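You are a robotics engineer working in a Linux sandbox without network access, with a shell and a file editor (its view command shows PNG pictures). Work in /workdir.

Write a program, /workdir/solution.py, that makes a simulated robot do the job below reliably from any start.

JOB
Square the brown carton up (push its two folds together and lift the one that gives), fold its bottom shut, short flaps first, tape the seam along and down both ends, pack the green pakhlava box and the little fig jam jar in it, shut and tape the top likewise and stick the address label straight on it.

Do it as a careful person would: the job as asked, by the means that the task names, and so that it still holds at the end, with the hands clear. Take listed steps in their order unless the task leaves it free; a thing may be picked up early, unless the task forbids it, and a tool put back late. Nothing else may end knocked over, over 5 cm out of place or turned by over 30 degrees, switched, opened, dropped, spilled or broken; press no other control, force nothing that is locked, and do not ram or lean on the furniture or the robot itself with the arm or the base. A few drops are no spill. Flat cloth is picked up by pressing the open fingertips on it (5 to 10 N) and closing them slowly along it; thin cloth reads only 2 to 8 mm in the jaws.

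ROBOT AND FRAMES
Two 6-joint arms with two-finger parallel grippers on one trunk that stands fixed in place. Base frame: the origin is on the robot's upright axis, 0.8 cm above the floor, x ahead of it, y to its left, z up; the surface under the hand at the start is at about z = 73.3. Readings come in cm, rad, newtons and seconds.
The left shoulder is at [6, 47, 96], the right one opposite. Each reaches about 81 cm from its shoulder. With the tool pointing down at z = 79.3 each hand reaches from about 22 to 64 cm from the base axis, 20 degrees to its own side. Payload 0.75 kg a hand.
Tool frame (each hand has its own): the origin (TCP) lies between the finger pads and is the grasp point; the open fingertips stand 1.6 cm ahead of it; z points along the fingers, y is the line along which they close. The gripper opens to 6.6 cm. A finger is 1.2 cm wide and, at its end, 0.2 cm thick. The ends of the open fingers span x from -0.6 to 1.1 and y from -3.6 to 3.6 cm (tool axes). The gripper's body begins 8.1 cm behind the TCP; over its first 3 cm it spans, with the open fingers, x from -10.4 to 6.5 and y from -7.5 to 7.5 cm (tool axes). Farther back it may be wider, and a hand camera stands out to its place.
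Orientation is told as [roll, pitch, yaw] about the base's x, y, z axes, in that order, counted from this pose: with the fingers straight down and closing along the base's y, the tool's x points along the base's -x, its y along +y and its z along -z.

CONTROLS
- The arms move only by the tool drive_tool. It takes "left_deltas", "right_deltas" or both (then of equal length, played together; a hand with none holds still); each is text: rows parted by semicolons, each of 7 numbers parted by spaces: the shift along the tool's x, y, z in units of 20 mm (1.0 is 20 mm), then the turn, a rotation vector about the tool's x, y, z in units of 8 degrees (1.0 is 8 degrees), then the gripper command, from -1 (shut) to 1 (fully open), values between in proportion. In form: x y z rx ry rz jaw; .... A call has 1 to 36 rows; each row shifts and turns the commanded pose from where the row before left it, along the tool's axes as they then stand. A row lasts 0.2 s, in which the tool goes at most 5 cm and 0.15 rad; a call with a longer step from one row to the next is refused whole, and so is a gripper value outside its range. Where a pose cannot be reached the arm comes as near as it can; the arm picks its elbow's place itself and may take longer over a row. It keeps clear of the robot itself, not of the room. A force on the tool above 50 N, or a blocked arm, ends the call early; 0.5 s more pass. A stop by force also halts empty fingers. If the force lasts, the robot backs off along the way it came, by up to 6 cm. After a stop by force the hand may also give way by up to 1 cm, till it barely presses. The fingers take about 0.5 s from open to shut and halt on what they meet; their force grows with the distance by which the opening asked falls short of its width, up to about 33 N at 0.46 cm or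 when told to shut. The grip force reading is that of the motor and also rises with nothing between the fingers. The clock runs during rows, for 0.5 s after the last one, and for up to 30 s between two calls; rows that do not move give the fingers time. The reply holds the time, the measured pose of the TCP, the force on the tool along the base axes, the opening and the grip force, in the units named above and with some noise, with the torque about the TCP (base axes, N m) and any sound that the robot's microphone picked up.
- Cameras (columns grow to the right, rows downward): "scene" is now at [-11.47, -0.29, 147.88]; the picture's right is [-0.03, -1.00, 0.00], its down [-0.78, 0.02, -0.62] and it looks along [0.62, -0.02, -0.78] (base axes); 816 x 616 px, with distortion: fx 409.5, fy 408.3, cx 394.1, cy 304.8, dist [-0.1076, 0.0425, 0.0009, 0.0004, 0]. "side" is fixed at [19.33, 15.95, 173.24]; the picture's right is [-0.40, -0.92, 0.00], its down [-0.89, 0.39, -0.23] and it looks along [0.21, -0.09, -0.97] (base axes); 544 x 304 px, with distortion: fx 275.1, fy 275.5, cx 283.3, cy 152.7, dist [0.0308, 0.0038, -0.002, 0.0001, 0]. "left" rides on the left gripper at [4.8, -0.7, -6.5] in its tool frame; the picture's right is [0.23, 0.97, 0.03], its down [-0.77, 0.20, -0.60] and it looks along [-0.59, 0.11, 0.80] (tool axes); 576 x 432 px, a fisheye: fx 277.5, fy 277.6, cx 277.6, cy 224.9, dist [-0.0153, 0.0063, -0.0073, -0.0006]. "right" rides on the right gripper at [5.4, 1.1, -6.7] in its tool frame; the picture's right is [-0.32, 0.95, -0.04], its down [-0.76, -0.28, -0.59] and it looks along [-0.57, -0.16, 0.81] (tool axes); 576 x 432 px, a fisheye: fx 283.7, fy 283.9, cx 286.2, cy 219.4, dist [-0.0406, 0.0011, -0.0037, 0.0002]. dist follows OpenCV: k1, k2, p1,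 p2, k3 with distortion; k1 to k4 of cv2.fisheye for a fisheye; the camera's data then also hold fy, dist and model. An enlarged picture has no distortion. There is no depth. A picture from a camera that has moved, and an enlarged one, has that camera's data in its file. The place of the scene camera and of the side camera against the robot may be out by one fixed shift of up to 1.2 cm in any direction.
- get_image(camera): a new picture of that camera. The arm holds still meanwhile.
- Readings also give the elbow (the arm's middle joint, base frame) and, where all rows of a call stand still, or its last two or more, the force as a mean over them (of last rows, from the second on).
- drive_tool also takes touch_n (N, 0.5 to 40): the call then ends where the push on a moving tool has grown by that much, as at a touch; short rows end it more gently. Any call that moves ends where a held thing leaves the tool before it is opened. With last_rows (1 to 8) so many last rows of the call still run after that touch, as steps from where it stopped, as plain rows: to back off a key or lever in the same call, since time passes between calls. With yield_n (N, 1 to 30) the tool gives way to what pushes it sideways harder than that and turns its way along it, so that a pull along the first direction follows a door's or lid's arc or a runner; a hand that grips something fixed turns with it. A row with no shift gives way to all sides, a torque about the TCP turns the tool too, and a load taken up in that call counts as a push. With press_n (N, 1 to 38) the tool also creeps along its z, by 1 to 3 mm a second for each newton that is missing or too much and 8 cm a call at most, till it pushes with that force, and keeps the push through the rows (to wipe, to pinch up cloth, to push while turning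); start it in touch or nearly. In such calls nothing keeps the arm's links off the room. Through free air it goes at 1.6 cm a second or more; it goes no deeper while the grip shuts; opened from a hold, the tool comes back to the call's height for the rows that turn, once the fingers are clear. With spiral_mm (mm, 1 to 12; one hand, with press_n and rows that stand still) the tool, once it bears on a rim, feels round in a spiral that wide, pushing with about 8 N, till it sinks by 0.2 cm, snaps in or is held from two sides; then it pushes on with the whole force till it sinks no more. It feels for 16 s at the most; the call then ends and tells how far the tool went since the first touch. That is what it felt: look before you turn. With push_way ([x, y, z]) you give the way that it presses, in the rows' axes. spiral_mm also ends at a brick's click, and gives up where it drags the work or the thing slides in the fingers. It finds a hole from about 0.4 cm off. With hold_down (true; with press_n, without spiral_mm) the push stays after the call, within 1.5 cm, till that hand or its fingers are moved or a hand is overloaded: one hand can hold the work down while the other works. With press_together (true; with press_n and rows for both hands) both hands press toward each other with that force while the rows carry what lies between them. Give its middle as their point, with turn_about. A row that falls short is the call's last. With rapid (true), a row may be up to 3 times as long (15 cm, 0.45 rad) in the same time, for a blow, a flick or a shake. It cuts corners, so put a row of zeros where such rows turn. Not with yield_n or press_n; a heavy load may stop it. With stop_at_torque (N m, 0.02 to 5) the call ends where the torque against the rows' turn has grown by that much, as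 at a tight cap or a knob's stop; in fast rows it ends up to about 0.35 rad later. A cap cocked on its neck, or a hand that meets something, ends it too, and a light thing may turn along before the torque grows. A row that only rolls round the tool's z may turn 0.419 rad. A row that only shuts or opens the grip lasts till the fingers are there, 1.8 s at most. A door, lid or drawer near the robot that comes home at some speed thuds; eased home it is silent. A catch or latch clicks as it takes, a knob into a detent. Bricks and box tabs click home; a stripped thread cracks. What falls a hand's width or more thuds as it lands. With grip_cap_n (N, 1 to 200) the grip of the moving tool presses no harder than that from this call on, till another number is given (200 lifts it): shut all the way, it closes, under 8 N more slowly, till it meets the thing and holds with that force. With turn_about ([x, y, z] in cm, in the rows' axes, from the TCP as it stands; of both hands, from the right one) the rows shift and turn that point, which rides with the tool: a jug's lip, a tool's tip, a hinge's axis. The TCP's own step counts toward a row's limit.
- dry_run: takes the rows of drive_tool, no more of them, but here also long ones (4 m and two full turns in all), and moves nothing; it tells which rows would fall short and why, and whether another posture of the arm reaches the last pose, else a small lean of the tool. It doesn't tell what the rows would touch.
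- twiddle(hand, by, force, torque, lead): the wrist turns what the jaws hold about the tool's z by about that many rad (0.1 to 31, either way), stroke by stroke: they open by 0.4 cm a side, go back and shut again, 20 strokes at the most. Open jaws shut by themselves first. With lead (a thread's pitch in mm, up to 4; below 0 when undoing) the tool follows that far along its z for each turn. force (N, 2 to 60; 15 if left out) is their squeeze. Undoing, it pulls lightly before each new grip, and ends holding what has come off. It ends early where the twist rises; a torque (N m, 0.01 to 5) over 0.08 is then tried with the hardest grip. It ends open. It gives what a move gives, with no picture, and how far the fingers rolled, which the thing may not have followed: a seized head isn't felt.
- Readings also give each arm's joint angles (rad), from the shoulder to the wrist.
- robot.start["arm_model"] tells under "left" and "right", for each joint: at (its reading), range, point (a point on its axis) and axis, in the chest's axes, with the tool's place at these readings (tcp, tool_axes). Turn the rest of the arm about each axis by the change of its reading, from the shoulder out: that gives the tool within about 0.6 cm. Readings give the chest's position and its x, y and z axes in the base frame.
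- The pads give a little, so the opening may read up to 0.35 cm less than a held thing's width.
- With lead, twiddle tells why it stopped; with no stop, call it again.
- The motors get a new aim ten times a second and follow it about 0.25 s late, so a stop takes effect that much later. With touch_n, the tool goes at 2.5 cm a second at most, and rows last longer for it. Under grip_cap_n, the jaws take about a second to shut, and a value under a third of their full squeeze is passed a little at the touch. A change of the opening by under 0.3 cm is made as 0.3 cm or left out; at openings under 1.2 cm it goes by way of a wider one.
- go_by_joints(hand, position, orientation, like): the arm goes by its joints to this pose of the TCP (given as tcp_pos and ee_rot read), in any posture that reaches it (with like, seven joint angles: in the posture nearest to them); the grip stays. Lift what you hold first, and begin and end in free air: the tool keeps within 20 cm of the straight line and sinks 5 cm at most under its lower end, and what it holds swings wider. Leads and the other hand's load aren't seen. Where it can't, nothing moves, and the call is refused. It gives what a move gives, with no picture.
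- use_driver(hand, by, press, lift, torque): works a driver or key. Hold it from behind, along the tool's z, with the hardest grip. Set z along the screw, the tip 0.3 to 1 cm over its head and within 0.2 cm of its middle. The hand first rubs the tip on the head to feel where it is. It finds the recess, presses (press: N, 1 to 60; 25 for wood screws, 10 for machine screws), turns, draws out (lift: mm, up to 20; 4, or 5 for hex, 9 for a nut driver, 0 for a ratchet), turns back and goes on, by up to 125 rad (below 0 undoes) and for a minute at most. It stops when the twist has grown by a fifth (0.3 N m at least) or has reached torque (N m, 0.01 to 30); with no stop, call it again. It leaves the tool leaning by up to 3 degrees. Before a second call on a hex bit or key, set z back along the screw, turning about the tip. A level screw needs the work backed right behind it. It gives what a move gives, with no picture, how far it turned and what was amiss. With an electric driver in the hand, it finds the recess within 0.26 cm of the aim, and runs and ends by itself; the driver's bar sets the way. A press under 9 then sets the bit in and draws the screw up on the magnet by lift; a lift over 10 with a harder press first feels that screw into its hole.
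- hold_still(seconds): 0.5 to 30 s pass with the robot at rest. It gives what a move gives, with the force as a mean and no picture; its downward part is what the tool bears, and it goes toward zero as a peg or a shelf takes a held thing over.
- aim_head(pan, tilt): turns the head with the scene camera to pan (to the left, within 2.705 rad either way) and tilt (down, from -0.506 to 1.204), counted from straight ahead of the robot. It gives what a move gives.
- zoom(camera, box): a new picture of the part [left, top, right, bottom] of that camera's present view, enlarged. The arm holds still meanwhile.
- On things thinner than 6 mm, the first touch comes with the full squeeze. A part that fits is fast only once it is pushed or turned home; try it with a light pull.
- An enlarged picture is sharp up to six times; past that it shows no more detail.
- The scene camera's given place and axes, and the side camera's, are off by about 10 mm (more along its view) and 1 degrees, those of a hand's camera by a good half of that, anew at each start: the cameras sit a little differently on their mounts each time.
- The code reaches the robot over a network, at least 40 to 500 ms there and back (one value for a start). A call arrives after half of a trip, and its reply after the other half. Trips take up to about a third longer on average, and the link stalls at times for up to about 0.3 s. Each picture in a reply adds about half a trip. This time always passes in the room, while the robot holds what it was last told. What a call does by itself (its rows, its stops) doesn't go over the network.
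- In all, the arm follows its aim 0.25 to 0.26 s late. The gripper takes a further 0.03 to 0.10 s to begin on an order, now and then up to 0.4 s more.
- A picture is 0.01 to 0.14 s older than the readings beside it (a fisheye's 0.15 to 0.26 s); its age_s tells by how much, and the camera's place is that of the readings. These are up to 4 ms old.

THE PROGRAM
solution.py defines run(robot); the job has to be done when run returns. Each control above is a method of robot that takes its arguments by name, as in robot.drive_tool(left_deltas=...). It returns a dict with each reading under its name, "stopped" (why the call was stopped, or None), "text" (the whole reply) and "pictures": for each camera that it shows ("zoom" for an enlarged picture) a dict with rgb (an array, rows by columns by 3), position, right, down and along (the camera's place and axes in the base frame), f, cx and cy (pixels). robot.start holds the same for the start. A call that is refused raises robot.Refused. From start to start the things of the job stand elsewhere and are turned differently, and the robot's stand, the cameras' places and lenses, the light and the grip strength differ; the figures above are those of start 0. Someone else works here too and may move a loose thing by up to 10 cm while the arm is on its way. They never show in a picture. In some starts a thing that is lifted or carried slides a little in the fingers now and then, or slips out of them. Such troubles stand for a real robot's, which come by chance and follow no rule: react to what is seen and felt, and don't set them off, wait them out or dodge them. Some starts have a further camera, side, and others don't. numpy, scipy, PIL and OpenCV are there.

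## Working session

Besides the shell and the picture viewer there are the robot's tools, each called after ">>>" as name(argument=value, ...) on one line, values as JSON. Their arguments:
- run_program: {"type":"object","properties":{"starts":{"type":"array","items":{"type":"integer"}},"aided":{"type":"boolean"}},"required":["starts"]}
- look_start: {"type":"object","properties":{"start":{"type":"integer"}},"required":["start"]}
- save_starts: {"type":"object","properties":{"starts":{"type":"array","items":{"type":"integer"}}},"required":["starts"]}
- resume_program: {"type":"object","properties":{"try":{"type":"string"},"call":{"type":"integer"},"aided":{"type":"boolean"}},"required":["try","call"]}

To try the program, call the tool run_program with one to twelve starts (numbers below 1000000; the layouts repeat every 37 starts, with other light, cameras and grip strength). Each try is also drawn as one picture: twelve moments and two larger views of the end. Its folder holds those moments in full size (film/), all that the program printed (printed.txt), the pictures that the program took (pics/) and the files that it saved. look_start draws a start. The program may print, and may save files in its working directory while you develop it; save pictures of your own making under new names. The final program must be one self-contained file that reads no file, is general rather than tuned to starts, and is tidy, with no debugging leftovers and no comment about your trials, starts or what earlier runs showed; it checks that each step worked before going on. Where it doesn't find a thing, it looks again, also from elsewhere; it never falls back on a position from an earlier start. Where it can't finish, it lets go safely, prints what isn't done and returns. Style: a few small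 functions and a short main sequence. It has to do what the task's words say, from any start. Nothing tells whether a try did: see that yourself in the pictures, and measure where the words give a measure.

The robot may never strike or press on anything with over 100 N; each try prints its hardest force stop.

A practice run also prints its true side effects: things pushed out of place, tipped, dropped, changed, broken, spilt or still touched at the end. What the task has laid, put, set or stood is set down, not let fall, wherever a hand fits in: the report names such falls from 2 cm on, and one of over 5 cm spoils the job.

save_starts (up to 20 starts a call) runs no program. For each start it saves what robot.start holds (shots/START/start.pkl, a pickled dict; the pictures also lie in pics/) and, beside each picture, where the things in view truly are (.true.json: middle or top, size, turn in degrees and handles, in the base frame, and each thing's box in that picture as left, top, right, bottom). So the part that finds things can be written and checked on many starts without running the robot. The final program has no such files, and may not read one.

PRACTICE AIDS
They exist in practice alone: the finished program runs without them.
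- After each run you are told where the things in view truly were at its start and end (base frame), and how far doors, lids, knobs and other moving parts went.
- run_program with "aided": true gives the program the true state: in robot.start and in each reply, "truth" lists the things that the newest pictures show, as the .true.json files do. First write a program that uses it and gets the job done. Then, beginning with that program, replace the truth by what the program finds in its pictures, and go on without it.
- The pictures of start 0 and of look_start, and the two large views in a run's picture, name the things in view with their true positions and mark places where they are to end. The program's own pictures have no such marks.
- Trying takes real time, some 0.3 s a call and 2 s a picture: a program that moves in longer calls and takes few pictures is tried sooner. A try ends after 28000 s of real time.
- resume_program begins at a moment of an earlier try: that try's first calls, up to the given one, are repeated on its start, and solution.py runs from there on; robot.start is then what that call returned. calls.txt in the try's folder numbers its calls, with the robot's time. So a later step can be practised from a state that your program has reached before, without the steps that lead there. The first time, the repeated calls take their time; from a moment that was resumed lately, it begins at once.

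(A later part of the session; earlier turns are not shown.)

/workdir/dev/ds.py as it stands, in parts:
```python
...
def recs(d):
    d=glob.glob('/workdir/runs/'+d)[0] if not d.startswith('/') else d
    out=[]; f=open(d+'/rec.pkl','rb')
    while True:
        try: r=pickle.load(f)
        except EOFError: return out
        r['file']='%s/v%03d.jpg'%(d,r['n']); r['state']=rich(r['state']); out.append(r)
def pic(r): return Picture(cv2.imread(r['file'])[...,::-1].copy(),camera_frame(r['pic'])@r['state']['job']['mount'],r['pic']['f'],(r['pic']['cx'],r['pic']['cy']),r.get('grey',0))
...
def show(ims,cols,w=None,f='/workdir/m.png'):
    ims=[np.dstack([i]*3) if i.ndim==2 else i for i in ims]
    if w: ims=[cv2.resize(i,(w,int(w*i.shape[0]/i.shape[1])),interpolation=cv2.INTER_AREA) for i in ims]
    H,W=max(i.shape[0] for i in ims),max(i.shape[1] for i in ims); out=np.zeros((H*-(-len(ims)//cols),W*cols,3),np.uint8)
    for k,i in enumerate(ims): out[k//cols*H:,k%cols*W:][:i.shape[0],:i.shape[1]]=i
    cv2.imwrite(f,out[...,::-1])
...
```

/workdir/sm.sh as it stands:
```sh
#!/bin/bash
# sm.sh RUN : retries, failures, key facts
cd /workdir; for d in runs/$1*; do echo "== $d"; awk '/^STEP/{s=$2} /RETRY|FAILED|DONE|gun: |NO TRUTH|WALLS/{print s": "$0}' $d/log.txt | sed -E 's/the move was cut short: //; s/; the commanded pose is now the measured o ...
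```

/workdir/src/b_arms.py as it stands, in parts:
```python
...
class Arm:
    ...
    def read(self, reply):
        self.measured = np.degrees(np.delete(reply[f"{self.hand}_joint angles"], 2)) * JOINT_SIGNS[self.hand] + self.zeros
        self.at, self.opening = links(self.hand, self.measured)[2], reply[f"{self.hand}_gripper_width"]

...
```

```bash
cd /workdir && ./sm.sh 076; for s in 3 5 8 12; do echo == $s; grep -h 'TAPE\|PACKED\|LABEL\|CAL\| work ' runs/076_start$s/log.txt | tr '\n' ';' ; echo; done
```

```text
== runs/076_start12
btape: gun: grip -3.1,-1.8,1.0 dip 73
btape: RETRY the tape does not run down both ends
btape: gun: grip -3.2,-1.8,1.2 dip 73
btape: RETRY the tape does not run down both ends
btape: gun: grip -3.3,-1.8,0.9 dip 73
ttape: gun: grip -3.4,-1.8,1.0 dip 72
ttape: RETRY the tape does not run down both ends
ttape: gun: grip -3.3,-1.8,0.7 dip 73
ttape: RETRY the tape does not run down both ends
ttape: gun: grip -3.2,-1.8,0.7 dip 73
ttape: RETRY the tape does not run down both ends
ttape: FAILED ttape Trouble(Trouble('the tape does not run down both ends')) [('attempt', 1408)]
== runs/076_start3
btape: gun: grip -3.4,-1.8,1.4 dip 74
ttape: gun: grip -3.2,-1.8,1.4 dip 73
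ttape: RETRY the tape does not run down both ends
ttape: gun: grip -3.4,-1.8,1.3 dip 72
label: DONE 407 t=1025
== runs/076_start5
btape: gun: grip -3.2,-1.8,1.2 dip 69
ttape: gun: grip -3.1,-1.8,1.1 dip 70
ttape: RETRY the tape does not run down both ends
ttape: gun: grip -3.3,-1.8,1.0 dip 69
label: RETRY the label does not lie on the carton
label: RETRY the label does not lie on the carton
label: RETRY the label does not lie on the carton
label: FAILED label Trouble(Trouble('the label does not lie on the carton')) [('attempt', 1408)]
== runs/076_start8
btape: gun: grip -3.4,-1.8,0.7 dip 65
ttape: gun: grip -3.5,-1.8,0.9 dip 67
label: DONE 363 t=965
== 3
CAL cam -0.26,-0.67,-1.38,0.38,0.25,0.16 -0.11,-0.07,0.20,-1.09,-0.29,-2.54 -0.59,-0.09,0.09,0.35,1.04,1.24;  work 40.0,-12.0,74.3/-56 pack 34.4,-3.7,74.3/-56 edge 23.9,-5.0,74.0/4 table 74.27 11.8,5.4,3.2 4.5,4.5,5.0;  TAPE -8 0.25 6,-13,-61 True;  TAPE 0 0.24 5,-15,-63 True;  TAPE 8 0.24 4,-16,-65 True;  TAPE -11 0.21 17,13,15 True;  TAPE 11 0.23 7,-9,-39 True;  PACKED True;  PACKED True;  TAPE -8 0.25 6,-12,-57 True;  TAPE 0 0.23 5,-14,-60 True;  TAPE 8 0.24 5,-14,-62 True;  TAPE -11 0.01 1,1,1 False;  TAPE -8 0.25 6,-12,-57 True;  TAPE 0 0.23 4,-15,-60 True;  TAPE 8 0.23 4,-14,-62 True;  TAPE -11 0.25 22,19,25 True;  TAPE 11 0.23 7,-9,-41 True;  LABEL 0.0,0.4,-1.2 0.93;
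== 5
CAL cam -0.65,0.93,0.68,-1.15,-0.42,0.08 -0.28,0.09,-0.02,-0.58,-1.26,-0.48 0.55,0.17,0.04,-1.48,0.00,1.72;  work 40.0,-12.0,74.4/-56 pack 34.4,-3.7,74.4/-56 edge 22.6,-5.0,74.0/1 table 74.36 11.6,5.3,3.5 4.5,4.5,5.0;  TAPE -8 0.21 5,-11,-55 True;  TAPE 0 0.22 4,-13,-57 True;  TAPE 8 0.21 4,-14,-58 True;  TAPE -11 0.23 16,9,5 True;  TAPE 11 0.22 7,-7,-31 True;  PACKED True;  PACKED True;  TAPE -8 0.23 6,-11,-53 True;  TAPE 0 0.21 4,-14,-55 True;  TAPE 8 0.22 4,-14,-56 True;  TAPE -11 0.24 20,16,21 True;  TAPE 11 -0.01 -1,-1,-1 False;  TAPE -8 0.23 6,-12,-54 True;  TAPE 0 0.21 4,-14,-55 True;  TAPE 8 0.22 4,-14,-57 True;  TAPE -11 0.24 21,18,23 True;  TAPE 11 0.25 10,-6,-26 True;  LABEL -1.4,0.3,1.1 0.35;  LABEL -1.4,0.2,1.6 0.35;  LABEL -1.4,0.4,1.0 0.34;
== 8
CAL cam 0.53,0.22,2.57,-0.74,-0.22,-0.50 0.27,0.07,-0.09,0.21,1.72,-2.56 0.40,-0.15,-0.04,1.55,-0.91,-0.38;  work 40.0,-10.0,74.9/-53 pack 34.0,-2.0,74.9/-53 edge 23.0,-5.0,74.0/-2 table 74.86 12.6,5.8,3.2 4.6,4.6,5.0;  TAPE -8 0.26 6,-14,-62 True;  TAPE 0 0.26 6,-14,-63 True;  TAPE 8 0.25 5,-16,-67 True;  TAPE -11 0.29 20,11,10 True;  TAPE 11 0.24 9,-6,-30 True;  PACKED True;  PACKED True;  TAPE -8 0.27 6,-14,-60 True;  TAPE 0 0.27 6,-15,-63 True;  TAPE 8 0.26 5,-16,-64 True;  TAPE -11 0.23 20,16,21 True;  TAPE 11 0.22 6,-9,-29 True;  LABEL -0.7,0.0,2.9 0.94;
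== 12
CAL cam -0.65,1.51,0.88,-0.38,-1.07,0.54 -0.43,0.12,0.12,0.16,0.41,-1.56 -0.53,0.01,0.05,0.71,2.93,-4.46;  work 40.0,-12.0,74.4/-56 pack 34.4,-3.7,74.4/-56 edge 23.5,-5.0,74.0/0 table 74.39 10.9,5.0,3.2 4.7,4.7,5.0;  TAPE -8 0.26 7,-13,-57 True;  TAPE 0 0.25 6,-13,-59 True;  TAPE 8 0.25 5,-15,-60 True;  TAPE -11 0.27 19,11,9 True;  TAPE 11 -0.02 -1,-1,-2 False;  TAPE -8 0.26 7,-13,-58 True;  TAPE 0 0.26 6,-13,-59 True;  TAPE 8 0.24 5,-14,-60 True;  TAPE -11 0.26 20,13,13 True;  TAPE 11 -0.02 -2,-1,-2 False;  TAPE -8 0.27 7,-12,-57 True;  TAPE 0 0.25 6,-13,-59 True;  TAPE 8 0.25 5,-15,-61 True;  TAPE -11 0.25 20,14,15 True;  TAPE 11 0.18 4,-10,-31 True;  PACKED True;  PACKED True;  TAPE -8 0.26 7,-12,-56 True;  TAPE 0 0.26 6,-13,-58 True;  TAPE 8 0.24 5,-14,-58 True;  TAPE -11 0.23 16,10,9 True;  TAPE 11 -0.00 -0,-1,-1 False;  TAPE -8 0.26 7,-12,-56 True;  TAPE 0 0.26 6,-13,-57 True;  TAPE 8 0.25 5,-14,-59 True;  TAPE -11 0.24 17,11,11 True;  TAPE 11 -0.02 -1,-1,-1 False;  TAPE -8 0.26 7,-13,-56 True;  TAPE 0 0.25 6,-13,-58 True;  TAPE 8 0.24 5,-14,-58 True;  TAPE -11 0.24 18,12,13 True;  TAPE 11 0.01 1,1,0 False;
```

```bash
cd /workdir && cat dev/ds.py; cat mont.py; grep -n -B3 'TAPE -11\|TAPE 11' runs/076_start12/log.txt | head -40 | cut -c1-160; ls runs/076_start12 | head -100 | tr '\n' ' '
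```

```text
"""dataset helpers"""
import glob,pickle,sys,os
exec(''.join(open(f).read() for f in sorted(glob.glob('/workdir/src/[a-y]_*.py'))))
np.set_printoptions(precision=2,suppress=True,linewidth=200)
def rich(v):
    if isinstance(v, tuple) and len(v) == 2 and isinstance(v[0], str): return Load(*rich(v[1]))
    if isinstance(v, tuple) and len(v) == 3 and isinstance(v[0], str): return Block(*v[1:])
    if isinstance(v, dict): return {k: rich(x) for k, x in v.items()}
    if isinstance(v, list): return [rich(x) for x in v]
    return v
def recs(d):
    d=glob.glob('/workdir/runs/'+d)[0] if not d.startswith('/') else d
    out=[]; f=open(d+'/rec.pkl','rb')
    while True:
        try: r=pickle.load(f)
        except EOFError: return out
        r['file']='%s/v%03d.jpg'%(d,r['n']); r['state']=rich(r['state']); out.append(r)
def pic(r): return Picture(cv2.imread(r['file'])[...,::-1].copy(),camera_frame(r['pic'])@r['state']['job']['mount'],r['pic']['f'],(r['pic']['cx'],r['pic']['cy']),r.get('grey',0))
def rectify(c,frame,w,h,res):
    i,j=np.meshgrid(np.arange(int(w*res)),np.arange(int(h*res)))
    uv=project(c,carried(frame,np.stack([i/res-w/2,h/2-j/res,0*i],-1))).astype(np.float32)
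    return cv2.remap(np.ascontiguousarray(c.rgb),uv[...,0],uv[...,1],cv2.INTER_CUBIC)
def show(ims,cols,w=None,f='/workdir/m.png'):
    ims=[np.dstack([i]*3) if i.ndim==2 else i for i in ims]
    if w: ims=[cv2.resize(i,(w,int(w*i.shape[0]/i.shape[1])),interpolation=cv2.INTER_AREA) for i in ims]
    H,W=max(i.shape[0] for i in ims),max(i.shape[1] for i in ims); out=np.zeros((H*-(-len(ims)//cols),W*cols,3),np.uint8)
    for k,i in enumerate(ims): out[k//cols*H:,k%cols*W:][:i.shape[0],:i.shape[1]]=i
    cv2.imwrite(f,out[...,::-1])
def F(v, n=1): return ','.join('%.*f' % (n, x) for x in v)
def FF(T): return F(place(T)) + '/%.0f' % yaw_of(T)
def armof(r,h):
    a=Arm.__new__(Arm); vars(a).update(r['state']['arms'][h]); return a
def jobof(r):
    j=Job.__new__(Job); vars(j).update(r['state']['job']); j.arms={h:armof(r,h) for h in HANDS}; return j
def true_state(r):
    """frame, angle, flaps of the carton in a record"""
    T=r['truth']; J=r['state']['job']; c=T[CARTON]; st=J['stance']; yaw=wrap(c['yaw']+70,180)-70
    th=([t['now'] for n,t in T.items() if n.endswith(('left wall','right wall'))]+[180-t['now'] for n,t in T.items() if n.endswith('back wall')]+[88])[0]
    fl=J['flaps'].copy()
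    for e,en,order in((0,'bottom',('left','right','back','front')),(1,'top',('left','right','front','back'))):
        for i,s in enumerate(order):
            t=T.get(f'brown carton {s} {en} flap')
            if t: fl[e,i]=t['now']
    return spot(*c['centre'][:2],r['table'],yaw)@shift(7.5*cos(th),{2:7.7,4:-7.7}.get(st,0)),th,fl
def allrecs(*pats):
    for p in pats:
        for d in sorted(glob.glob('/workdir/runs/'+p)):
            R=recs(d); z=[r['truth'][CARTON]['foot_top_z'][0] for r in R if r['kind']=='wide' and CARTON in r['truth']][0]
            for r in R: r['table']=z; r['run']=d.split('/')[-1].replace('start','')
            yield R
def cyl(r,z0,z1): return np.array([(r*cos(a),r*sin(a),z) for a in range(0,360,20) for z in(z0,z1)])
def draw(P,parts,im=None,col=(0,255,255),crop=0):
    im=np.uint8(np.clip(P.rgb,0,255)).copy() if im is None else im
    for p in parts: cv2.polylines(im,[cv2.convexHull(np.int32(project(P,p)*16))],True,col,1,cv2.LINE_AA,4)
    if crop:
        uv=project(P,np.vstack(parts)); c=(uv.min(0)+uv.max(0))/2; h=max((uv.max(0)-uv.min(0))*(1,4/3))*crop
        im=cv2.getRectSubPix(im,(int(h),int(h*.75)),tuple(map(float,c)))
    return im
def prep(R):
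    w=[r for r in R if r['kind']=='wide'][1]; P=pic(w); t=rectify(P,spot(50,-5,74,-90),110,34,2).reshape(-1,3); grey=np.float32(np.median(t[t.min(1)>np.median(t.min(1))],0))
    for r in R: r['grey']=grey
    P=fpic(w); t=tints(P); s=np.float32(np.where(t[...,2]>-.45,1,-1))
    x,yaw=best_fit(s,lambda x,yaw: silhouette(P,[np.vstack([carried(spot(26+x,-5,w['table'],yaw),[(0,-45,0),(0,45,0)]),[(50,-50,74),(50,40,74)]])]),[10,10])
    for r in R: r['edge']=spot(26+x,-5,w['table'],yaw)
def fpic(r): P=pic(r); return P._replace(rgb=blur(np.float32(P.rgb),1))
def vjob(r):
    j=jobof(r); j.edge=r['edge']; j.table=r['table']; return j
import sys
from PIL import Image, ImageDraw
def mont(files,out='m.png',cols=2,w=800):
    ims=[Image.open(f).convert('RGB') for f in files]
    ims=[i.resize((w,int(i.height*w/i.width)),Image.LANCZOS) for i in ims]
    h=max(i.height for i in ims); rows=(len(ims)+cols-1)//cols
    W=Image.new('RGB',(cols*w,rows*h))
    for k,i in enumerate(ims):
        ImageDraw.Draw(i).text((3,3),files[k].split('/')[-1],fill=(255,255,0))
        W.paste(i,((k%cols)*w,(k//cols)*h))
    W.save(out)
if __name__=='__main__':
    mont(sys.argv[3:],cols=int(sys.argv[1]),w=int(sys.argv[2]))
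187-  TAPE -8 0.26 7,-13,-57 True
188-  TAPE 0 0.25 6,-13,-59 True
189-  TAPE 8 0.25 5,-15,-60 True
190:  TAPE -11 0.27 19,11,9 True
191:  TAPE 11 -0.02 -1,-1,-2 False
--
236-  TAPE -8 0.26 7,-13,-58 True
237-  TAPE 0 0.26 6,-13,-59 True
238-  TAPE 8 0.24 5,-14,-60 True
239:  TAPE -11 0.26 20,13,13 True
240:  TAPE 11 -0.02 -2,-1,-2 False
--
285-  TAPE -8 0.27 7,-12,-57 True
286-  TAPE 0 0.25 6,-13,-59 True
287-  TAPE 8 0.25 5,-15,-61 True
288:  TAPE -11 0.25 20,14,15 True
289:  TAPE 11 0.18 4,-10,-31 True
--
480-  TAPE -8 0.26 7,-12,-56 True
481-  TAPE 0 0.26 6,-13,-58 True
482-  TAPE 8 0.24 5,-14,-58 True
483:  TAPE -11 0.23 16,10,9 True
484:  TAPE 11 -0.00 -0,-1,-1 False
--
528-  TAPE -8 0.26 7,-12,-56 True
529-  TAPE 0 0.26 6,-13,-57 True
530-  TAPE 8 0.25 5,-14,-59 True
531:  TAPE -11 0.24 17,11,11 True
532:  TAPE 11 -0.02 -1,-1,-1 False
--
576-  TAPE -8 0.26 7,-13,-56 True
577-  TAPE 0 0.25 6,-13,-58 True
578-  TAPE 8 0.24 5,-14,-58 True
579:  TAPE -11 0.24 18,12,13 True
580:  TAPE 11 0.01 1,1,0 False
at_back.pkl at_bfar.pkl at_blong.pkl at_bnear.pkl at_box.pkl at_bshort.pkl at_btape.pkl at_jar.pkl at_ready.pkl at_room.pkl at_slide.pkl at_spread.pkl at_square.pkl at_survey.pkl at_t1.pkl at_t2.pkl at_t3.pkl at_tfar.pkl at_tlong.pkl at_tnear.pkl at_tshort.pkl at_ttape.pkl calls.txt film film.png log.txt pics printed.txt rec.pkl solution.py v036.jpg v037.jpg v038.jpg v039.jpg v040.jpg v048.jpg v049.jpg v050.jpg v051.jpg v052.jpg v053.jpg v055.jpg v063.jpg v064.jpg v065.jpg v067.jpg v080.jpg v081.jpg v083.jpg v089.jpg v090.jpg v091.jpg v092.jpg v094.jpg v105.jpg v107.jpg v109.jpg v119.jpg v121.jpg v123.jpg v131.jpg v133.jpg v135.jpg v145.jpg v146.jpg v148.jpg v152.jpg v154.jpg v155.jpg v174.jpg v176.jpg v178.jpg v179.jpg v182.jpg v183.jpg v185.jpg v189.jpg v191.jpg v192.jpg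 v211.jpg v213.jpg v215.jpg v216.jpg v219.jpg v220.jpg v222.jpg v226.jpg v228.jpg v229.jpg v248.jpg v250.jpg v252.jpg v253.jpg v254.jpg v256.jpg v262.jpg v263.jpg v264.jpg v266.jpg v272.jpg 
```

```bash
cd /workdir && sed -n '/STEP btape /,/STEP t2 /p' runs/076_start12/log.txt | grep -v 'TAPE [0-9-]*[08] ' | cut -c1-230 | head -60
```

```text
STEP btape 144 t=386
  145 SEE carton s q1.22 40.2,-11.4,74.4/-54 d -0.1,-0.0,0.0/0 v 90 err -0.6,-0.1/-0.2 bb=47 bf=51 bl=86 br=87 wl=90 wr=90
  146 SEE gun s q1.22 45.4,-44.8,74.4/-6 d -0.0,0.0,0.0/-0 v 100,100 err -0.8,0.3/0.2 
  . 147 travel:388 r e=0.3,-0.2,-0.1 r0 F=7,1,-3 w5.5
  148 SEE gun s q1.14 45.4,-44.8,74.4/-5 d 0.0,0.0,0.0/0 v 100,100 err -0.8,0.3/0.5 
  . 149 take_gun:1197 r e=0.1,-0.1,0.1 r0 F=-6,-1,3 w5.5
  . 150 grip:417 r e=0.3,-0.1,0.1 r1 F=-5,-0,5 w2.2
  . 151 travel:388 r e=0.0,-0.1,-0.1 r1 F=8,2,-9 w2.2
  152 SEE carton s q1.22 40.4,-11.4,74.4/-54 d 0.1,0.1,0.0/0 v 90 err -0.4,-0.1/-0.1 bb=47 bf=51 bl=86 br=87 wl=90 wr=90
  . 153 travel:388 l e=-0.3,-0.1,-0.1 r0 F=6,-11,0 w6.6 r e=0.2,0.1,0.3 r1 F=-6,-4,-3 w2.2
  154 SEE carton s q1.18 40.3,-11.4,74.4/-54 d -0.0,-0.0,0.0/-0 v 90 err -0.5,-0.1/-0.5 bb=47 bf=51 bl=86 br=87 wl=90 wr=90
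  gun: grip -3.1,-1.8,1.0 dip 73
  . 156 travel:388 l e=-0.2,-0.1,-0.2 r0 F=5,-13,0 w6.6 r e=0.3,0.0,0.0 r1 F=4,-0,-5 w2.2
  . 157 lay_tape:1249 l e=-0.2,0.7,-0.4 r2 F=0,-1,29 w6.5
  . 158 roll:1238 r e=0.0,0.1,-0.2 r1 F=12,1,-6 w2.2
    roller 12.2,0.1,-4.2 q 21,-2,121,-53,-19,50
  . 159 roll:1238 r e=0.0,0.3,0.0 r1 F=5,-3,-10 w2.2
    roller 12.0,0.2,-1.2 q 22,-5,118,-69,-16,66
  . 160 roll:1238 r e=-0.4,0.6,-0.3 r3 F=-3,-7,2 w2.2 heard: rip, rip, rip
    roller 1.9,-0.0,1.0 q 52,-6,114,-91,19,83
  . 161 lay_tape:1254 l e=-0.0,-0.0,-0.3 r1 F=7,-5,22 w0.0
  . 162 roll:1238 r e=-0.5,0.5,-0.2 r2 F=1,-11,-0 w2.3 heard: rip, rip, rip, rip, rip
    roller -12.4,0.2,-0.5 q 88,32,78,-90,64,51
  . 163 roll:1238 r e=0.4,-0.4,-0.3 r2 F=-2,20,-8 w2.2 heard: rip
    roller -13.0,-0.1,-2.7 q 90,40,73,-91,69,49
  . 164 roll:1238 r e=0.1,-0.1,0.0 r0 F=-3,5,0 w2.2 heard: rip
    roller -13.1,0.0,-4.2 q 90,41,74,-92,68,51
  . 165 roll:1238 r e=0.2,-0.5,-0.2 r1 F=-2,16,-7 w2.3
    roller -12.6,-0.3,-4.2 q 86,29,85,-89,61,65
  . 166 roll:1238 r e=0.1,-0.5,-0.1 r2 F=-3,18,-6 w2.3 heard: snap
    roller -12.4,-0.4,-4.0 q 84,23,90,-89,57,71
  . 167 lay_tape:1262 r e=0.1,0.1,-0.4 r1 F=5,11,-3 w2.2
  . 168 rise:947 l e=-0.0,0.1,-0.2 r0 F=1,-1,-6 w0.0
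  . 169 travel:388 r e=-0.1,-0.1,-0.1 r0 F=0,0,-0 w2.2
  . 170 travel:388 r e=0.1,-0.1,-0.1 r0 F=-1,-0,-1 w2.2
  . 171 set_down:1209 r e=0.1,-0.1,0.2 r0 F=-1,1,2 w2.2
  . 172 grip:417 r e=0.1,-0.1,0.1 r0 F=0,0,3 w5.0
  . 173 rise:947 r e=-0.1,-0.1,-0.2 r0 F=0,-0,-6 w5.0
  174 SEE gun s q1.21 45.2,-44.6,74.4/-4 d -0.2,0.2,0.0/2 v 100,100 err -0.9,0.3/0.4 
  . 175 travel:388 l e=-0.2,-0.1,-0.1 r1 F=6,-3,3 w0.0
  176 SEE carton s q1.35 40.1,-10.8,74.4/-55 d -0.7,0.2,0.0/-1 v 90 err -0.5,-0.1/-0.3 bb=90 bf=90 bl=90 br=90 wl=90 wr=90
  . 178 travel:388 r e=0.2,-0.1,-0.0 r0 F=-6,2,2 w6.5
  TAPE -11 0.27 19,11,9 True
  TAPE 11 -0.02 -1,-1,-2 False
RETRY the tape does not run down both ends
  . 180 rise:947 l e=0.0,-0.1,-0.1 r0 F=1,-2,-4 w0.0
  . 181 rise:947 r e=0.2,-0.1,-0.0 r0 F=-0,0,-5 w6.5
  182 SEE carton s q1.31 40.1,-10.8,74.4/-55 d 0.0,0.1,0.0/-0 v 90 err -0.5,-0.1/-0.4 bb=90 bf=90 bl=90 br=90 wl=90 wr=90
  183 SEE gun s q1.23 45.3,-44.6,74.4/-4 d 0.1,-0.0,0.0/-0 v 100,100 err -0.8,0.3/0.2 
  . 184 travel:388 r e=0.3,-0.1,0.1 r0 F=7,1,-5 w5.6
  185 SEE gun s q1.14 45.2,-44.6,74.4/-3 d -0.1,0.0,0.0/0 v 100,100 err -0.9,0.3/0.6 
  . 186 take_gun:1197 r e=0.1,-0.1,0.2 r0 F=-6,1,4 w5.6
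  . 187 grip:417 r e=0.2,-0.1,0.1 r0 F=-4,1,3 w2.2
  . 188 travel:388 r e=0.0,-0.1,-0.1 r1 F=8,2,-10 w2.2
  189 SEE carton s q1.32 40.1,-10.8,74.4/-55 d -0.0,0.0,0.0/-0 v 90 err -0.4,-0.1/-0.4 bb=90 bf=90 bl=90 br=90 wl=90 wr=90
  . 190 travel:388 l e=-0.3,-0.0,0.1 r0 F=-4,8,-1 w6.6 r e=0.3,0.1,0.1 r1 F=-7,-5,-4 w2.2
  191 SEE carton s q1.22 40.1,-10.8,74.4/-55 d -0.1,-0.0,0.0/0 v 90 err -0.5,-0.1/-0.3 bb=90 bf=90 bl=90 br=90 wl=90 wr=90
  gun: grip -3.2,-1.8,1.2 dip 73
  . 193 travel:388 l e=-0.3,-0.1,0.1 r1 F=2,-0,0 w6.6 r e=0.2,0.1,-0.1 r1 F=3,2,-5 w2.2
  . 194 lay_tape:1249 l e=-0.3,0.8,-0.3 r2 F=-2,2,28 w6.6
```

```bash
cd /workdir && cat > /tmp/a.py <<'E'
exec(open('dev/ds.py').read())
ims=[]
for s in (12,3,5):
    for r in recs(f'076_start{s}'):
        if r['kind']=='tape' and (r['cam']=='right' ):
            P=pic(r); print(s,r['n'],r['step']); im=P.rgb.copy(); cv2.putText(im,f"{s} {r['n']}",(5,25),0,0.8,(255,255,0),2); ims.append(im)
show(ims,4,400)
E
python3 /tmp/a.py | tr '\n' ';'
```

```text
12 179 btape;12 216 btape;12 253 btape;12 420 ttape;12 456 ttape;12 492 ttape;3 184 btape;3 390 ttape;5 178 btape;5 344 ttape;5 379 ttape;
```

View /workdir/m.png

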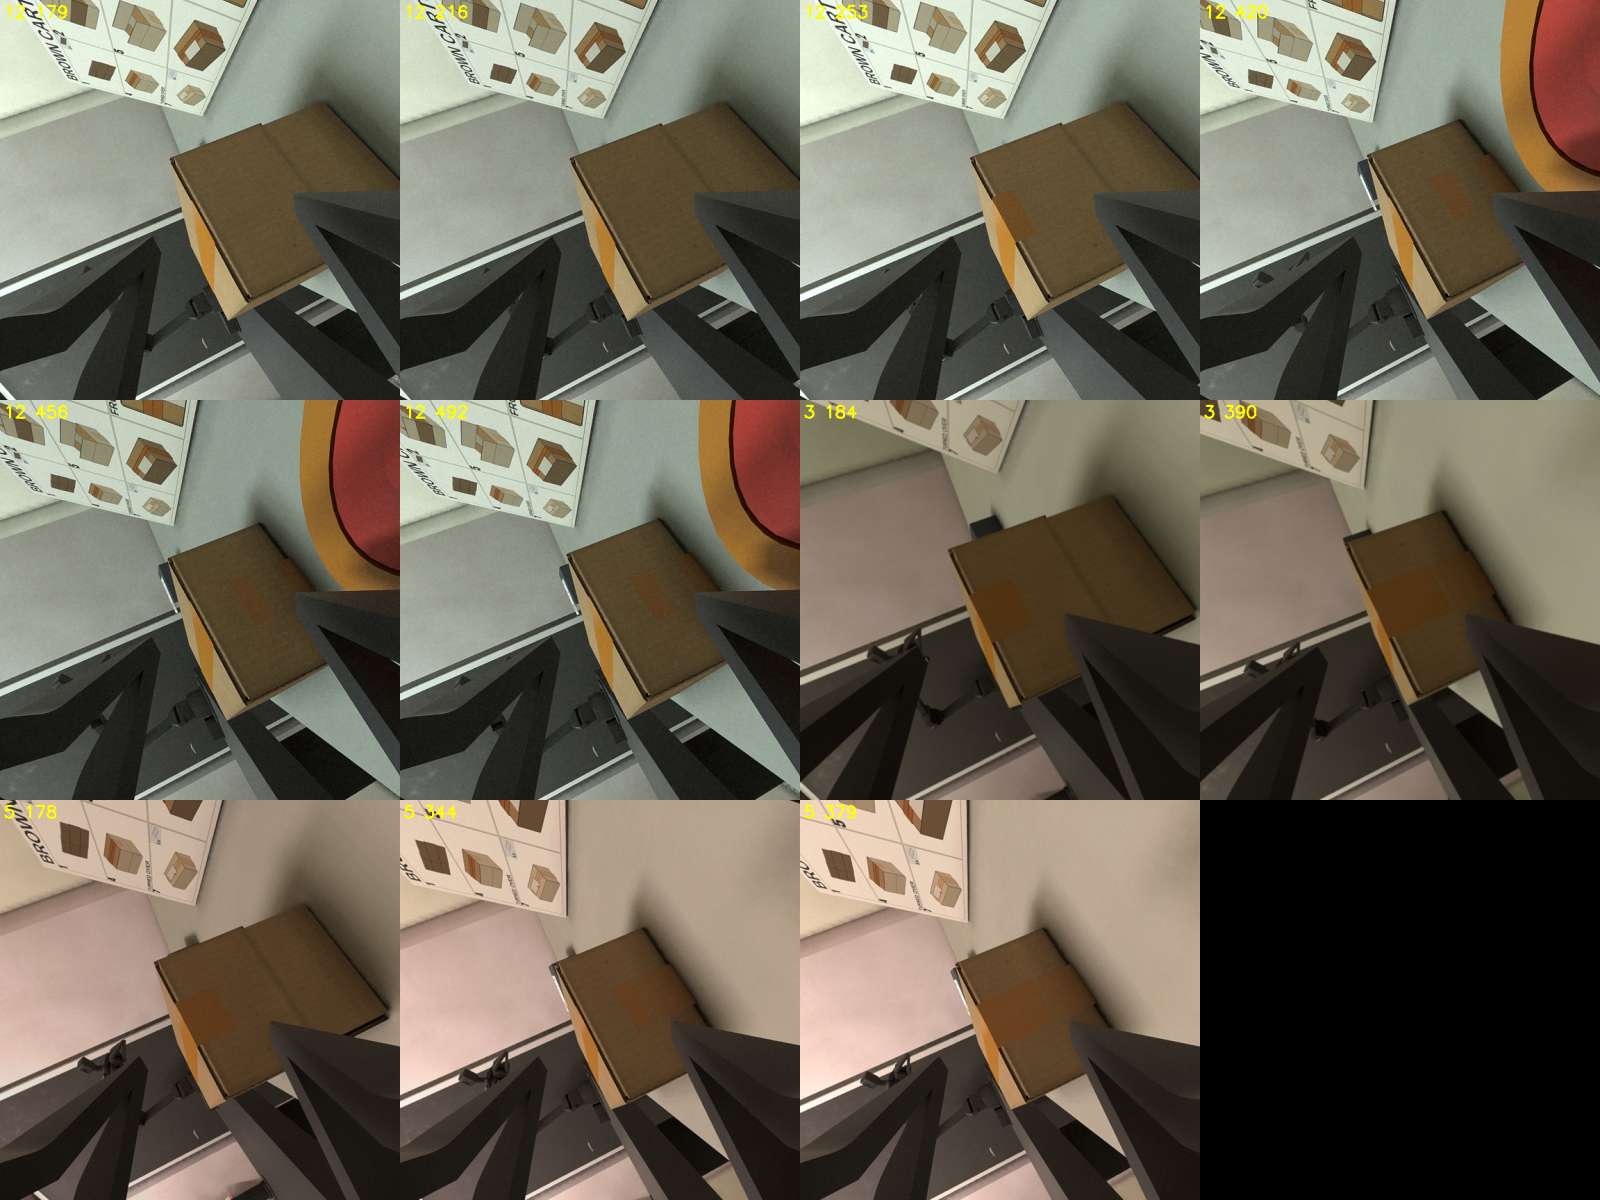

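```bash
cd /workdir && for s in 12 5 3 8; do echo == $s; grep -h 'roll:\|roller\|gun: grip\|TAPE -\?11\|STEP .tape' runs/076_start$s/log.txt | sed -E 's/  \. ([0-9]+) roll:[0-9]+ r e=[^ ]+ r([0-9]+) F=([^ ]+) w[0-9.]+/\1 r\2/; s/heard: //; s/rip(, )?/R/g; s/ +roller ([^ ]+) q.*/[\1]/' | tr '\n' ' ' | sed 's/gun: /\n/g; s/  */ /g'; echo; done
```

```text
== 12
STEP btape 144 t=386 
gR -3.1,-1.8,1.0 dip 73 158 r1 [12.2,0.1,-4.2] 159 r1 [12.0,0.2,-1.2] 160 r3 RRR [1.9,-0.0,1.0] 162 r2 RRRRR [-12.4,0.2,-0.5] 163 r2 R [-13.0,-0.1,-2.7] 164 r0 R [-13.1,0.0,-4.2] 165 r1 [-12.6,-0.3,-4.2] 166 r2 snap [-12.4,-0.4,-4.0] TAPE -11 0.27 19,11,9 True TAPE 11 -0.02 -1,-1,-2 False 
gR -3.2,-1.8,1.2 dip 73 195 r1 [12.5,0.1,-4.1] 196 r1 [12.4,0.4,-1.2] 197 r3 RRR [2.2,-0.0,0.9] 199 r3 RRRRR [-12.2,0.2,-0.8] 200 r1 R [-12.5,0.1,-2.9] 201 r1 R [-12.5,0.2,-4.5] 202 r2 [-12.1,-0.4,-4.5] 203 r2 snap [-12.0,-0.3,-4.1] TAPE -11 0.26 20,13,13 True TAPE 11 -0.02 -2,-1,-2 False 
gR -3.3,-1.8,0.9 dip 73 232 r1 [12.5,0.1,-4.1] 233 r1 R [12.4,0.3,-1.1] 234 r2 RRR [2.6,-0.0,0.9] 236 r3 RRRRR [-12.2,0.4,-0.5] 237 r2 R [-12.7,0.1,-2.9] 238 r1 R [-12.7,0.1,-4.5] 239 r2 [-12.2,-0.2,-4.5] 240 r2 snap [-12.1,-0.3,-4.3] TAPE -11 0.25 20,14,15 True TAPE 11 0.18 4,-10,-31 True STEP ttape 386 t=1063 
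gR -3.4,-1.8,1.0 dip 72 400 r1 R [12.2,-0.1,-4.3] 401 r0 [12.1,0.2,-1.2] 402 r2 snap, RRR [2.3,0.0,1.3] 404 r3 RRRRR [-12.3,-0.2,-0.3] 405 r2 R [-12.8,-0.0,-2.4] 406 r1 R [-12.7,-0.2,-4.3] 407 r1 [-12.4,-0.2,-4.0] 408 r2 snap [-12.1,-0.1,-3.7] TAPE -11 0.23 16,10,9 True TAPE 11 -0.00 -0,-1,-1 False 
gR -3.3,-1.8,0.7 dip 73 436 r1 [12.6,-0.1,-4.3] 437 r0 [12.5,0.1,-1.3] 438 r2 RRR [2.5,-0.1,1.2] 440 r3 RRRRR [-12.0,0.0,-0.3] 441 r2 R [-12.4,0.1,-2.5] 442 r1 R [-12.4,0.1,-4.0] 443 r1 [-11.9,-0.1,-4.0] 444 r2 snap [-11.7,-0.2,-3.7] TAPE -11 0.24 17,11,11 True TAPE 11 -0.02 -1,-1,-1 False 
gR -3.2,-1.8,0.7 dip 73 472 r1 [12.6,-0.2,-4.2] 473 r0 [12.6,0.1,-1.2] 474 r2 RRR [2.9,0.0,1.2] 476 r2 RRRR [-11.8,-0.1,-0.3] 477 r2 R [-12.4,-0.0,-2.5] 478 r0 R [-12.4,-0.0,-4.1] 479 r1 [-11.8,-0.1,-4.1] 480 r2 snap [-11.7,-0.1,-3.7] TAPE -11 0.24 18,12,13 True TAPE 11 0.01 1,1,0 False 
== 5
STEP btape 144 t=370 
gR -3.2,-1.8,1.2 dip 69 158 r1 [12.3,-0.1,-4.2] 159 r0 R [12.3,0.0,-1.2] 160 r3 RRR [2.2,-0.1,0.9] 162 r2 RRRR [-12.0,0.2,-0.1] 163 r2 R [-13.2,-0.4,-2.9] 164 r1 R [-13.1,-0.3,-4.8] 165 r1 [-12.5,-0.7,-4.8] 166 r2 snap [-11.5,-0.4,-4.4] TAPE -11 0.23 16,9,5 True TAPE 11 0.22 7,-7,-31 True STEP ttape 311 t=810 
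gR -3.1,-1.8,1.1 dip 70 325 r1 [12.6,-0.0,-4.3] 326 r1 R [12.6,0.3,-1.2] 327 r2 snap, RRR [2.5,-0.0,1.1] 329 r2 RRRRR [-11.7,0.3,-0.2] 330 r2 R [-13.1,-0.1,-2.9] 331 r2 R [-13.1,-0.1,-4.7] 332 r1 snap, Rsnap, R [-12.5,-0.4,-4.4] TAPE -11 0.24 20,16,21 True TAPE 11 -0.01 -1,-1,-1 False 
gR -3.3,-1.8,1.0 dip 69 360 r1 R [13.0,-0.1,-4.5] 361 r0 [12.9,0.4,-1.2] 362 r2 RRR [2.9,0.0,0.9] 364 r2 RRRRR [-11.5,0.4,-0.4] 365 r2 R [-12.5,0.0,-3.1] 366 r2 R [-12.5,0.1,-4.9] 367 r1 snap, Rsnap, R [-12.1,-0.4,-4.6] TAPE -11 0.24 21,18,23 True TAPE 11 0.25 10,-6,-26 True 
== 3
STEP btape 144 t=350 
gR -3.4,-1.8,1.4 dip 74 163 r0 [12.6,-0.0,-4.2] 164 r0 R [12.4,0.2,-1.3] 165 r3 RRRR [2.0,-0.3,0.7] 167 r4 RRRR [-12.5,0.3,-0.7] 168 r2 R [-12.3,0.1,-2.9] 169 r1 R [-12.2,0.1,-4.5] 170 r2 [-12.1,-0.3,-4.8] 171 r2 snap [-11.9,-0.3,-4.5] TAPE -11 0.21 17,13,15 True TAPE 11 0.23 7,-9,-39 True STEP ttape 317 t=766 
gR -3.2,-1.8,1.4 dip 73 331 r0 [12.9,-0.2,-4.2] 332 r0 R [12.7,0.1,-1.2] 333 r2 snap, RRR [2.7,-0.2,1.0] 335 r7 RRRRR [-13.3,-0.8,-2.4] 336 r1 [-11.8,0.1,-2.4] 337 r1 [-11.8,-0.0,-4.2] 338 r2 [-11.4,-0.2,-4.3] 339 r2 snap [-11.3,-0.2,-4.0] TAPE -11 0.01 1,1,1 False 
gR -3.4,-1.8,1.3 dip 72 369 r0 [13.0,-0.3,-4.2] 370 r0 R [13.0,0.1,-1.2] 371 r3 RRR [2.7,-0.5,0.9] 373 r2 RRRRR [-11.3,-0.2,-0.5] 374 r2 R [-11.6,-0.1,-2.8] 375 r1 R [-11.6,-0.0,-4.1] 376 r2 [-11.3,-0.5,-4.6] 377 r2 snap [-11.1,-0.3,-4.1] TAPE -11 0.25 22,19,25 True TAPE 11 0.23 7,-9,-41 True 
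== 8
STEP btape 143 t=366 
gR -3.4,-1.8,0.7 dip 65 157 r1 [12.2,-0.3,-4.2] 158 r1 R [12.1,0.1,-1.1] 159 r3 RRR [2.1,0.0,0.7] 161 r2 RRRR [-11.9,0.4,0.2] 162 r3 R [-13.5,-0.2,-3.1] 163 r2 R [-13.5,-0.1,-4.6] 164 r1 [-13.2,-0.4,-4.7] 165 r2 snap [-12.1,-0.3,-4.4] TAPE -11 0.29 20,11,10 True TAPE 11 0.24 9,-6,-30 True STEP ttape 312 t=811 
gR -3.5,-1.8,0.9 dip 67 326 r1 R [12.5,-0.0,-4.1] 327 r1 R [12.3,0.2,-1.2] 328 r3 RRR [1.9,-0.1,0.8] 330 r2 RRRRR [-11.8,0.4,-0.1] 331 r2 R [-12.8,-0.0,-2.8] 332 r1 R [-12.8,-0.2,-4.7] 333 r2 [-12.7,-0.6,-4.7] 334 r1 snap [-12.6,-0.5,-4.3] TAPE -11 0.23 20,16,21 True TAPE 11 0.22 6,-9,-29 True 
```

```bash
cd /workdir; sed -n '/STEP ttape /,/RETRY/p' runs/076_start3/log.txt | grep -v 'TAPE [0-9-]*[08] ' | cut -c1-170 | tail -42 | head -38; cat runs/076_start3/calls.txt | sed -n '331,340p' | cut -c1-150
```

```text
  319 SEE gun s q1.22 51.3,-57.3,74.3/37 d -0.0,-0.0,0.0/-0 v 100,100 err -0.5,0.2/0.3 
  . 320 travel:388 r e=-0.1,0.0,0.0 r0 F=9,-4,-2 w5.5
  321 SEE gun s q1.23 51.3,-57.3,74.3/38 d -0.0,0.0,0.0/1 v 100,100 err -0.5,0.2/1.0 
  . 322 take_gun:1197 r e=0.0,-0.1,0.2 r0 F=-8,3,3 w5.5
  . 323 grip:417 r e=0.1,-0.1,0.2 r0 F=-5,2,5 w2.2
  . 324 travel:388 r e=-0.1,-0.0,-0.1 r1 F=7,-6,-8 w2.2
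  325 SEE carton s q1.32 39.8,-11.5,74.3/-57 d -0.1,-0.0,0.0/-0 v 90 err -0.1,-0.2/0.0 bb=90 bf=90 bl=89 br=89 tb=49 tf=50 tl=87 tr=87 wl=90
  . 326 travel:388 l e=-0.2,0.1,-0.2 r0 F=3,-4,2 w6.6 r e=-0.0,0.2,0.2 r0 F=4,1,-9 w2.2
  327 SEE carton s q1.26 39.7,-11.4,74.3/-57 d -0.1,-0.0,0.0/0 v 90 err -0.2,-0.2/0.1 bb=90 bf=90 bl=89 br=89 tb=49 tf=50 tl=87 tr=87 wl=90
  gun: grip -3.2,-1.8,1.4 dip 73
  . 329 travel:388 l e=-0.1,0.0,-0.2 r1 F=3,-7,-2 w6.6 r e=0.0,0.1,0.2 r1 F=2,1,-11 w2.2
  . 330 lay_tape:1249 l e=-0.4,0.8,-0.2 r2 F=-6,9,31 w6.5
  . 331 roll:1238 r e=0.0,-0.3,-0.1 r0 F=10,-2,-8 w2.2
    roller 12.9,-0.2,-4.2 q 22,4,131,-23,-28,19
  . 332 roll:1238 r e=0.0,0.0,0.0 r0 F=4,-2,-12 w2.2 heard: rip
    roller 12.7,0.1,-1.2 q 22,-0,129,-29,-23,25
  . 333 roll:1238 r e=-0.5,0.6,-0.3 r2 F=-2,-6,5 w2.2 heard: snap, rip, rip, rip
    roller 2.7,-0.2,1.0 q 53,-1,124,61,-26,-64
  . 334 lay_tape:1254 l e=0.3,0.1,-0.0 r1 F=3,-2,22 w0.0
  . 335 roll:1238 r e=-1.4,0.6,-1.2 r7 F=0,-11,-2 w2.2 heard: rip, rip, rip, rip, rip
    roller -13.3,-0.8,-2.4 q 89,41,80,89,-67,-115
  . 336 roll:1238 r e=0.8,-0.5,-0.3 r1 F=-2,15,-11 w2.2
    roller -11.8,0.1,-2.4 q 89,49,71,88,-71,-124
  . 337 roll:1238 r e=0.5,-0.4,-0.2 r1 F=-1,-5,0 w2.2
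    roller -11.8,-0.0,-4.2 q 89,51,71,87,-71,-123
  . 338 roll:1238 r e=0.6,-0.6,-0.5 r2 F=-2,15,-12 w2.2
    roller -11.4,-0.2,-4.3 q 86,37,86,88,-64,-105
  . 339 roll:1238 r e=0.3,-0.6,-0.2 r2 F=-2,15,-10 w2.2 heard: snap
    roller -11.3,-0.2,-4.0 q 84,31,93,86,-60,-97
  . 340 lay_tape:1262 r e=-0.1,0.1,-0.2 r1 F=4,10,-4 w2.2
  . 341 rise:947 l e=0.1,0.4,-0.4 r1 F=5,-4,-4 w0.0
  . 342 travel:388 r e=0.1,-0.3,0.2 r1 F=-8,-1,-4 w2.2
  . 343 travel:388 r e=0.1,-0.2,0.1 r0 F=-7,2,-2 w2.2
  . 344 set_down:1209 r e=0.1,-0.2,0.4 r1 F=2,0,2 w2.2
  . 345 grip:417 r e=-0.1,-0.2,0.1 r0 F=-4,0,2 w5.0
  . 346 rise:947 r e=-0.1,0.1,-0.0 r0 F=1,1,-6 w5.0
  347 SEE gun s q1.26 51.4,-48.4,74.3/38 d -0.0,0.0,0.0/1 v 100,100 err -0.5,0.2/0.8 
  . 348 travel:388 l e=-0.0,-0.1,0.0 r0 F=6,-4,3 w0.0
331 806.4 s drive_tool
332 808.2 s drive_tool
333 813.2 s drive_tool
334 818.8 s drive_tool
335 826.6 s drive_tool
336 829.5 s drive_tool
337 831.7 s drive_tool
338 833.8 s drive_tool
339 835.2 s drive_tool
340 840.4 s drive_tool
```

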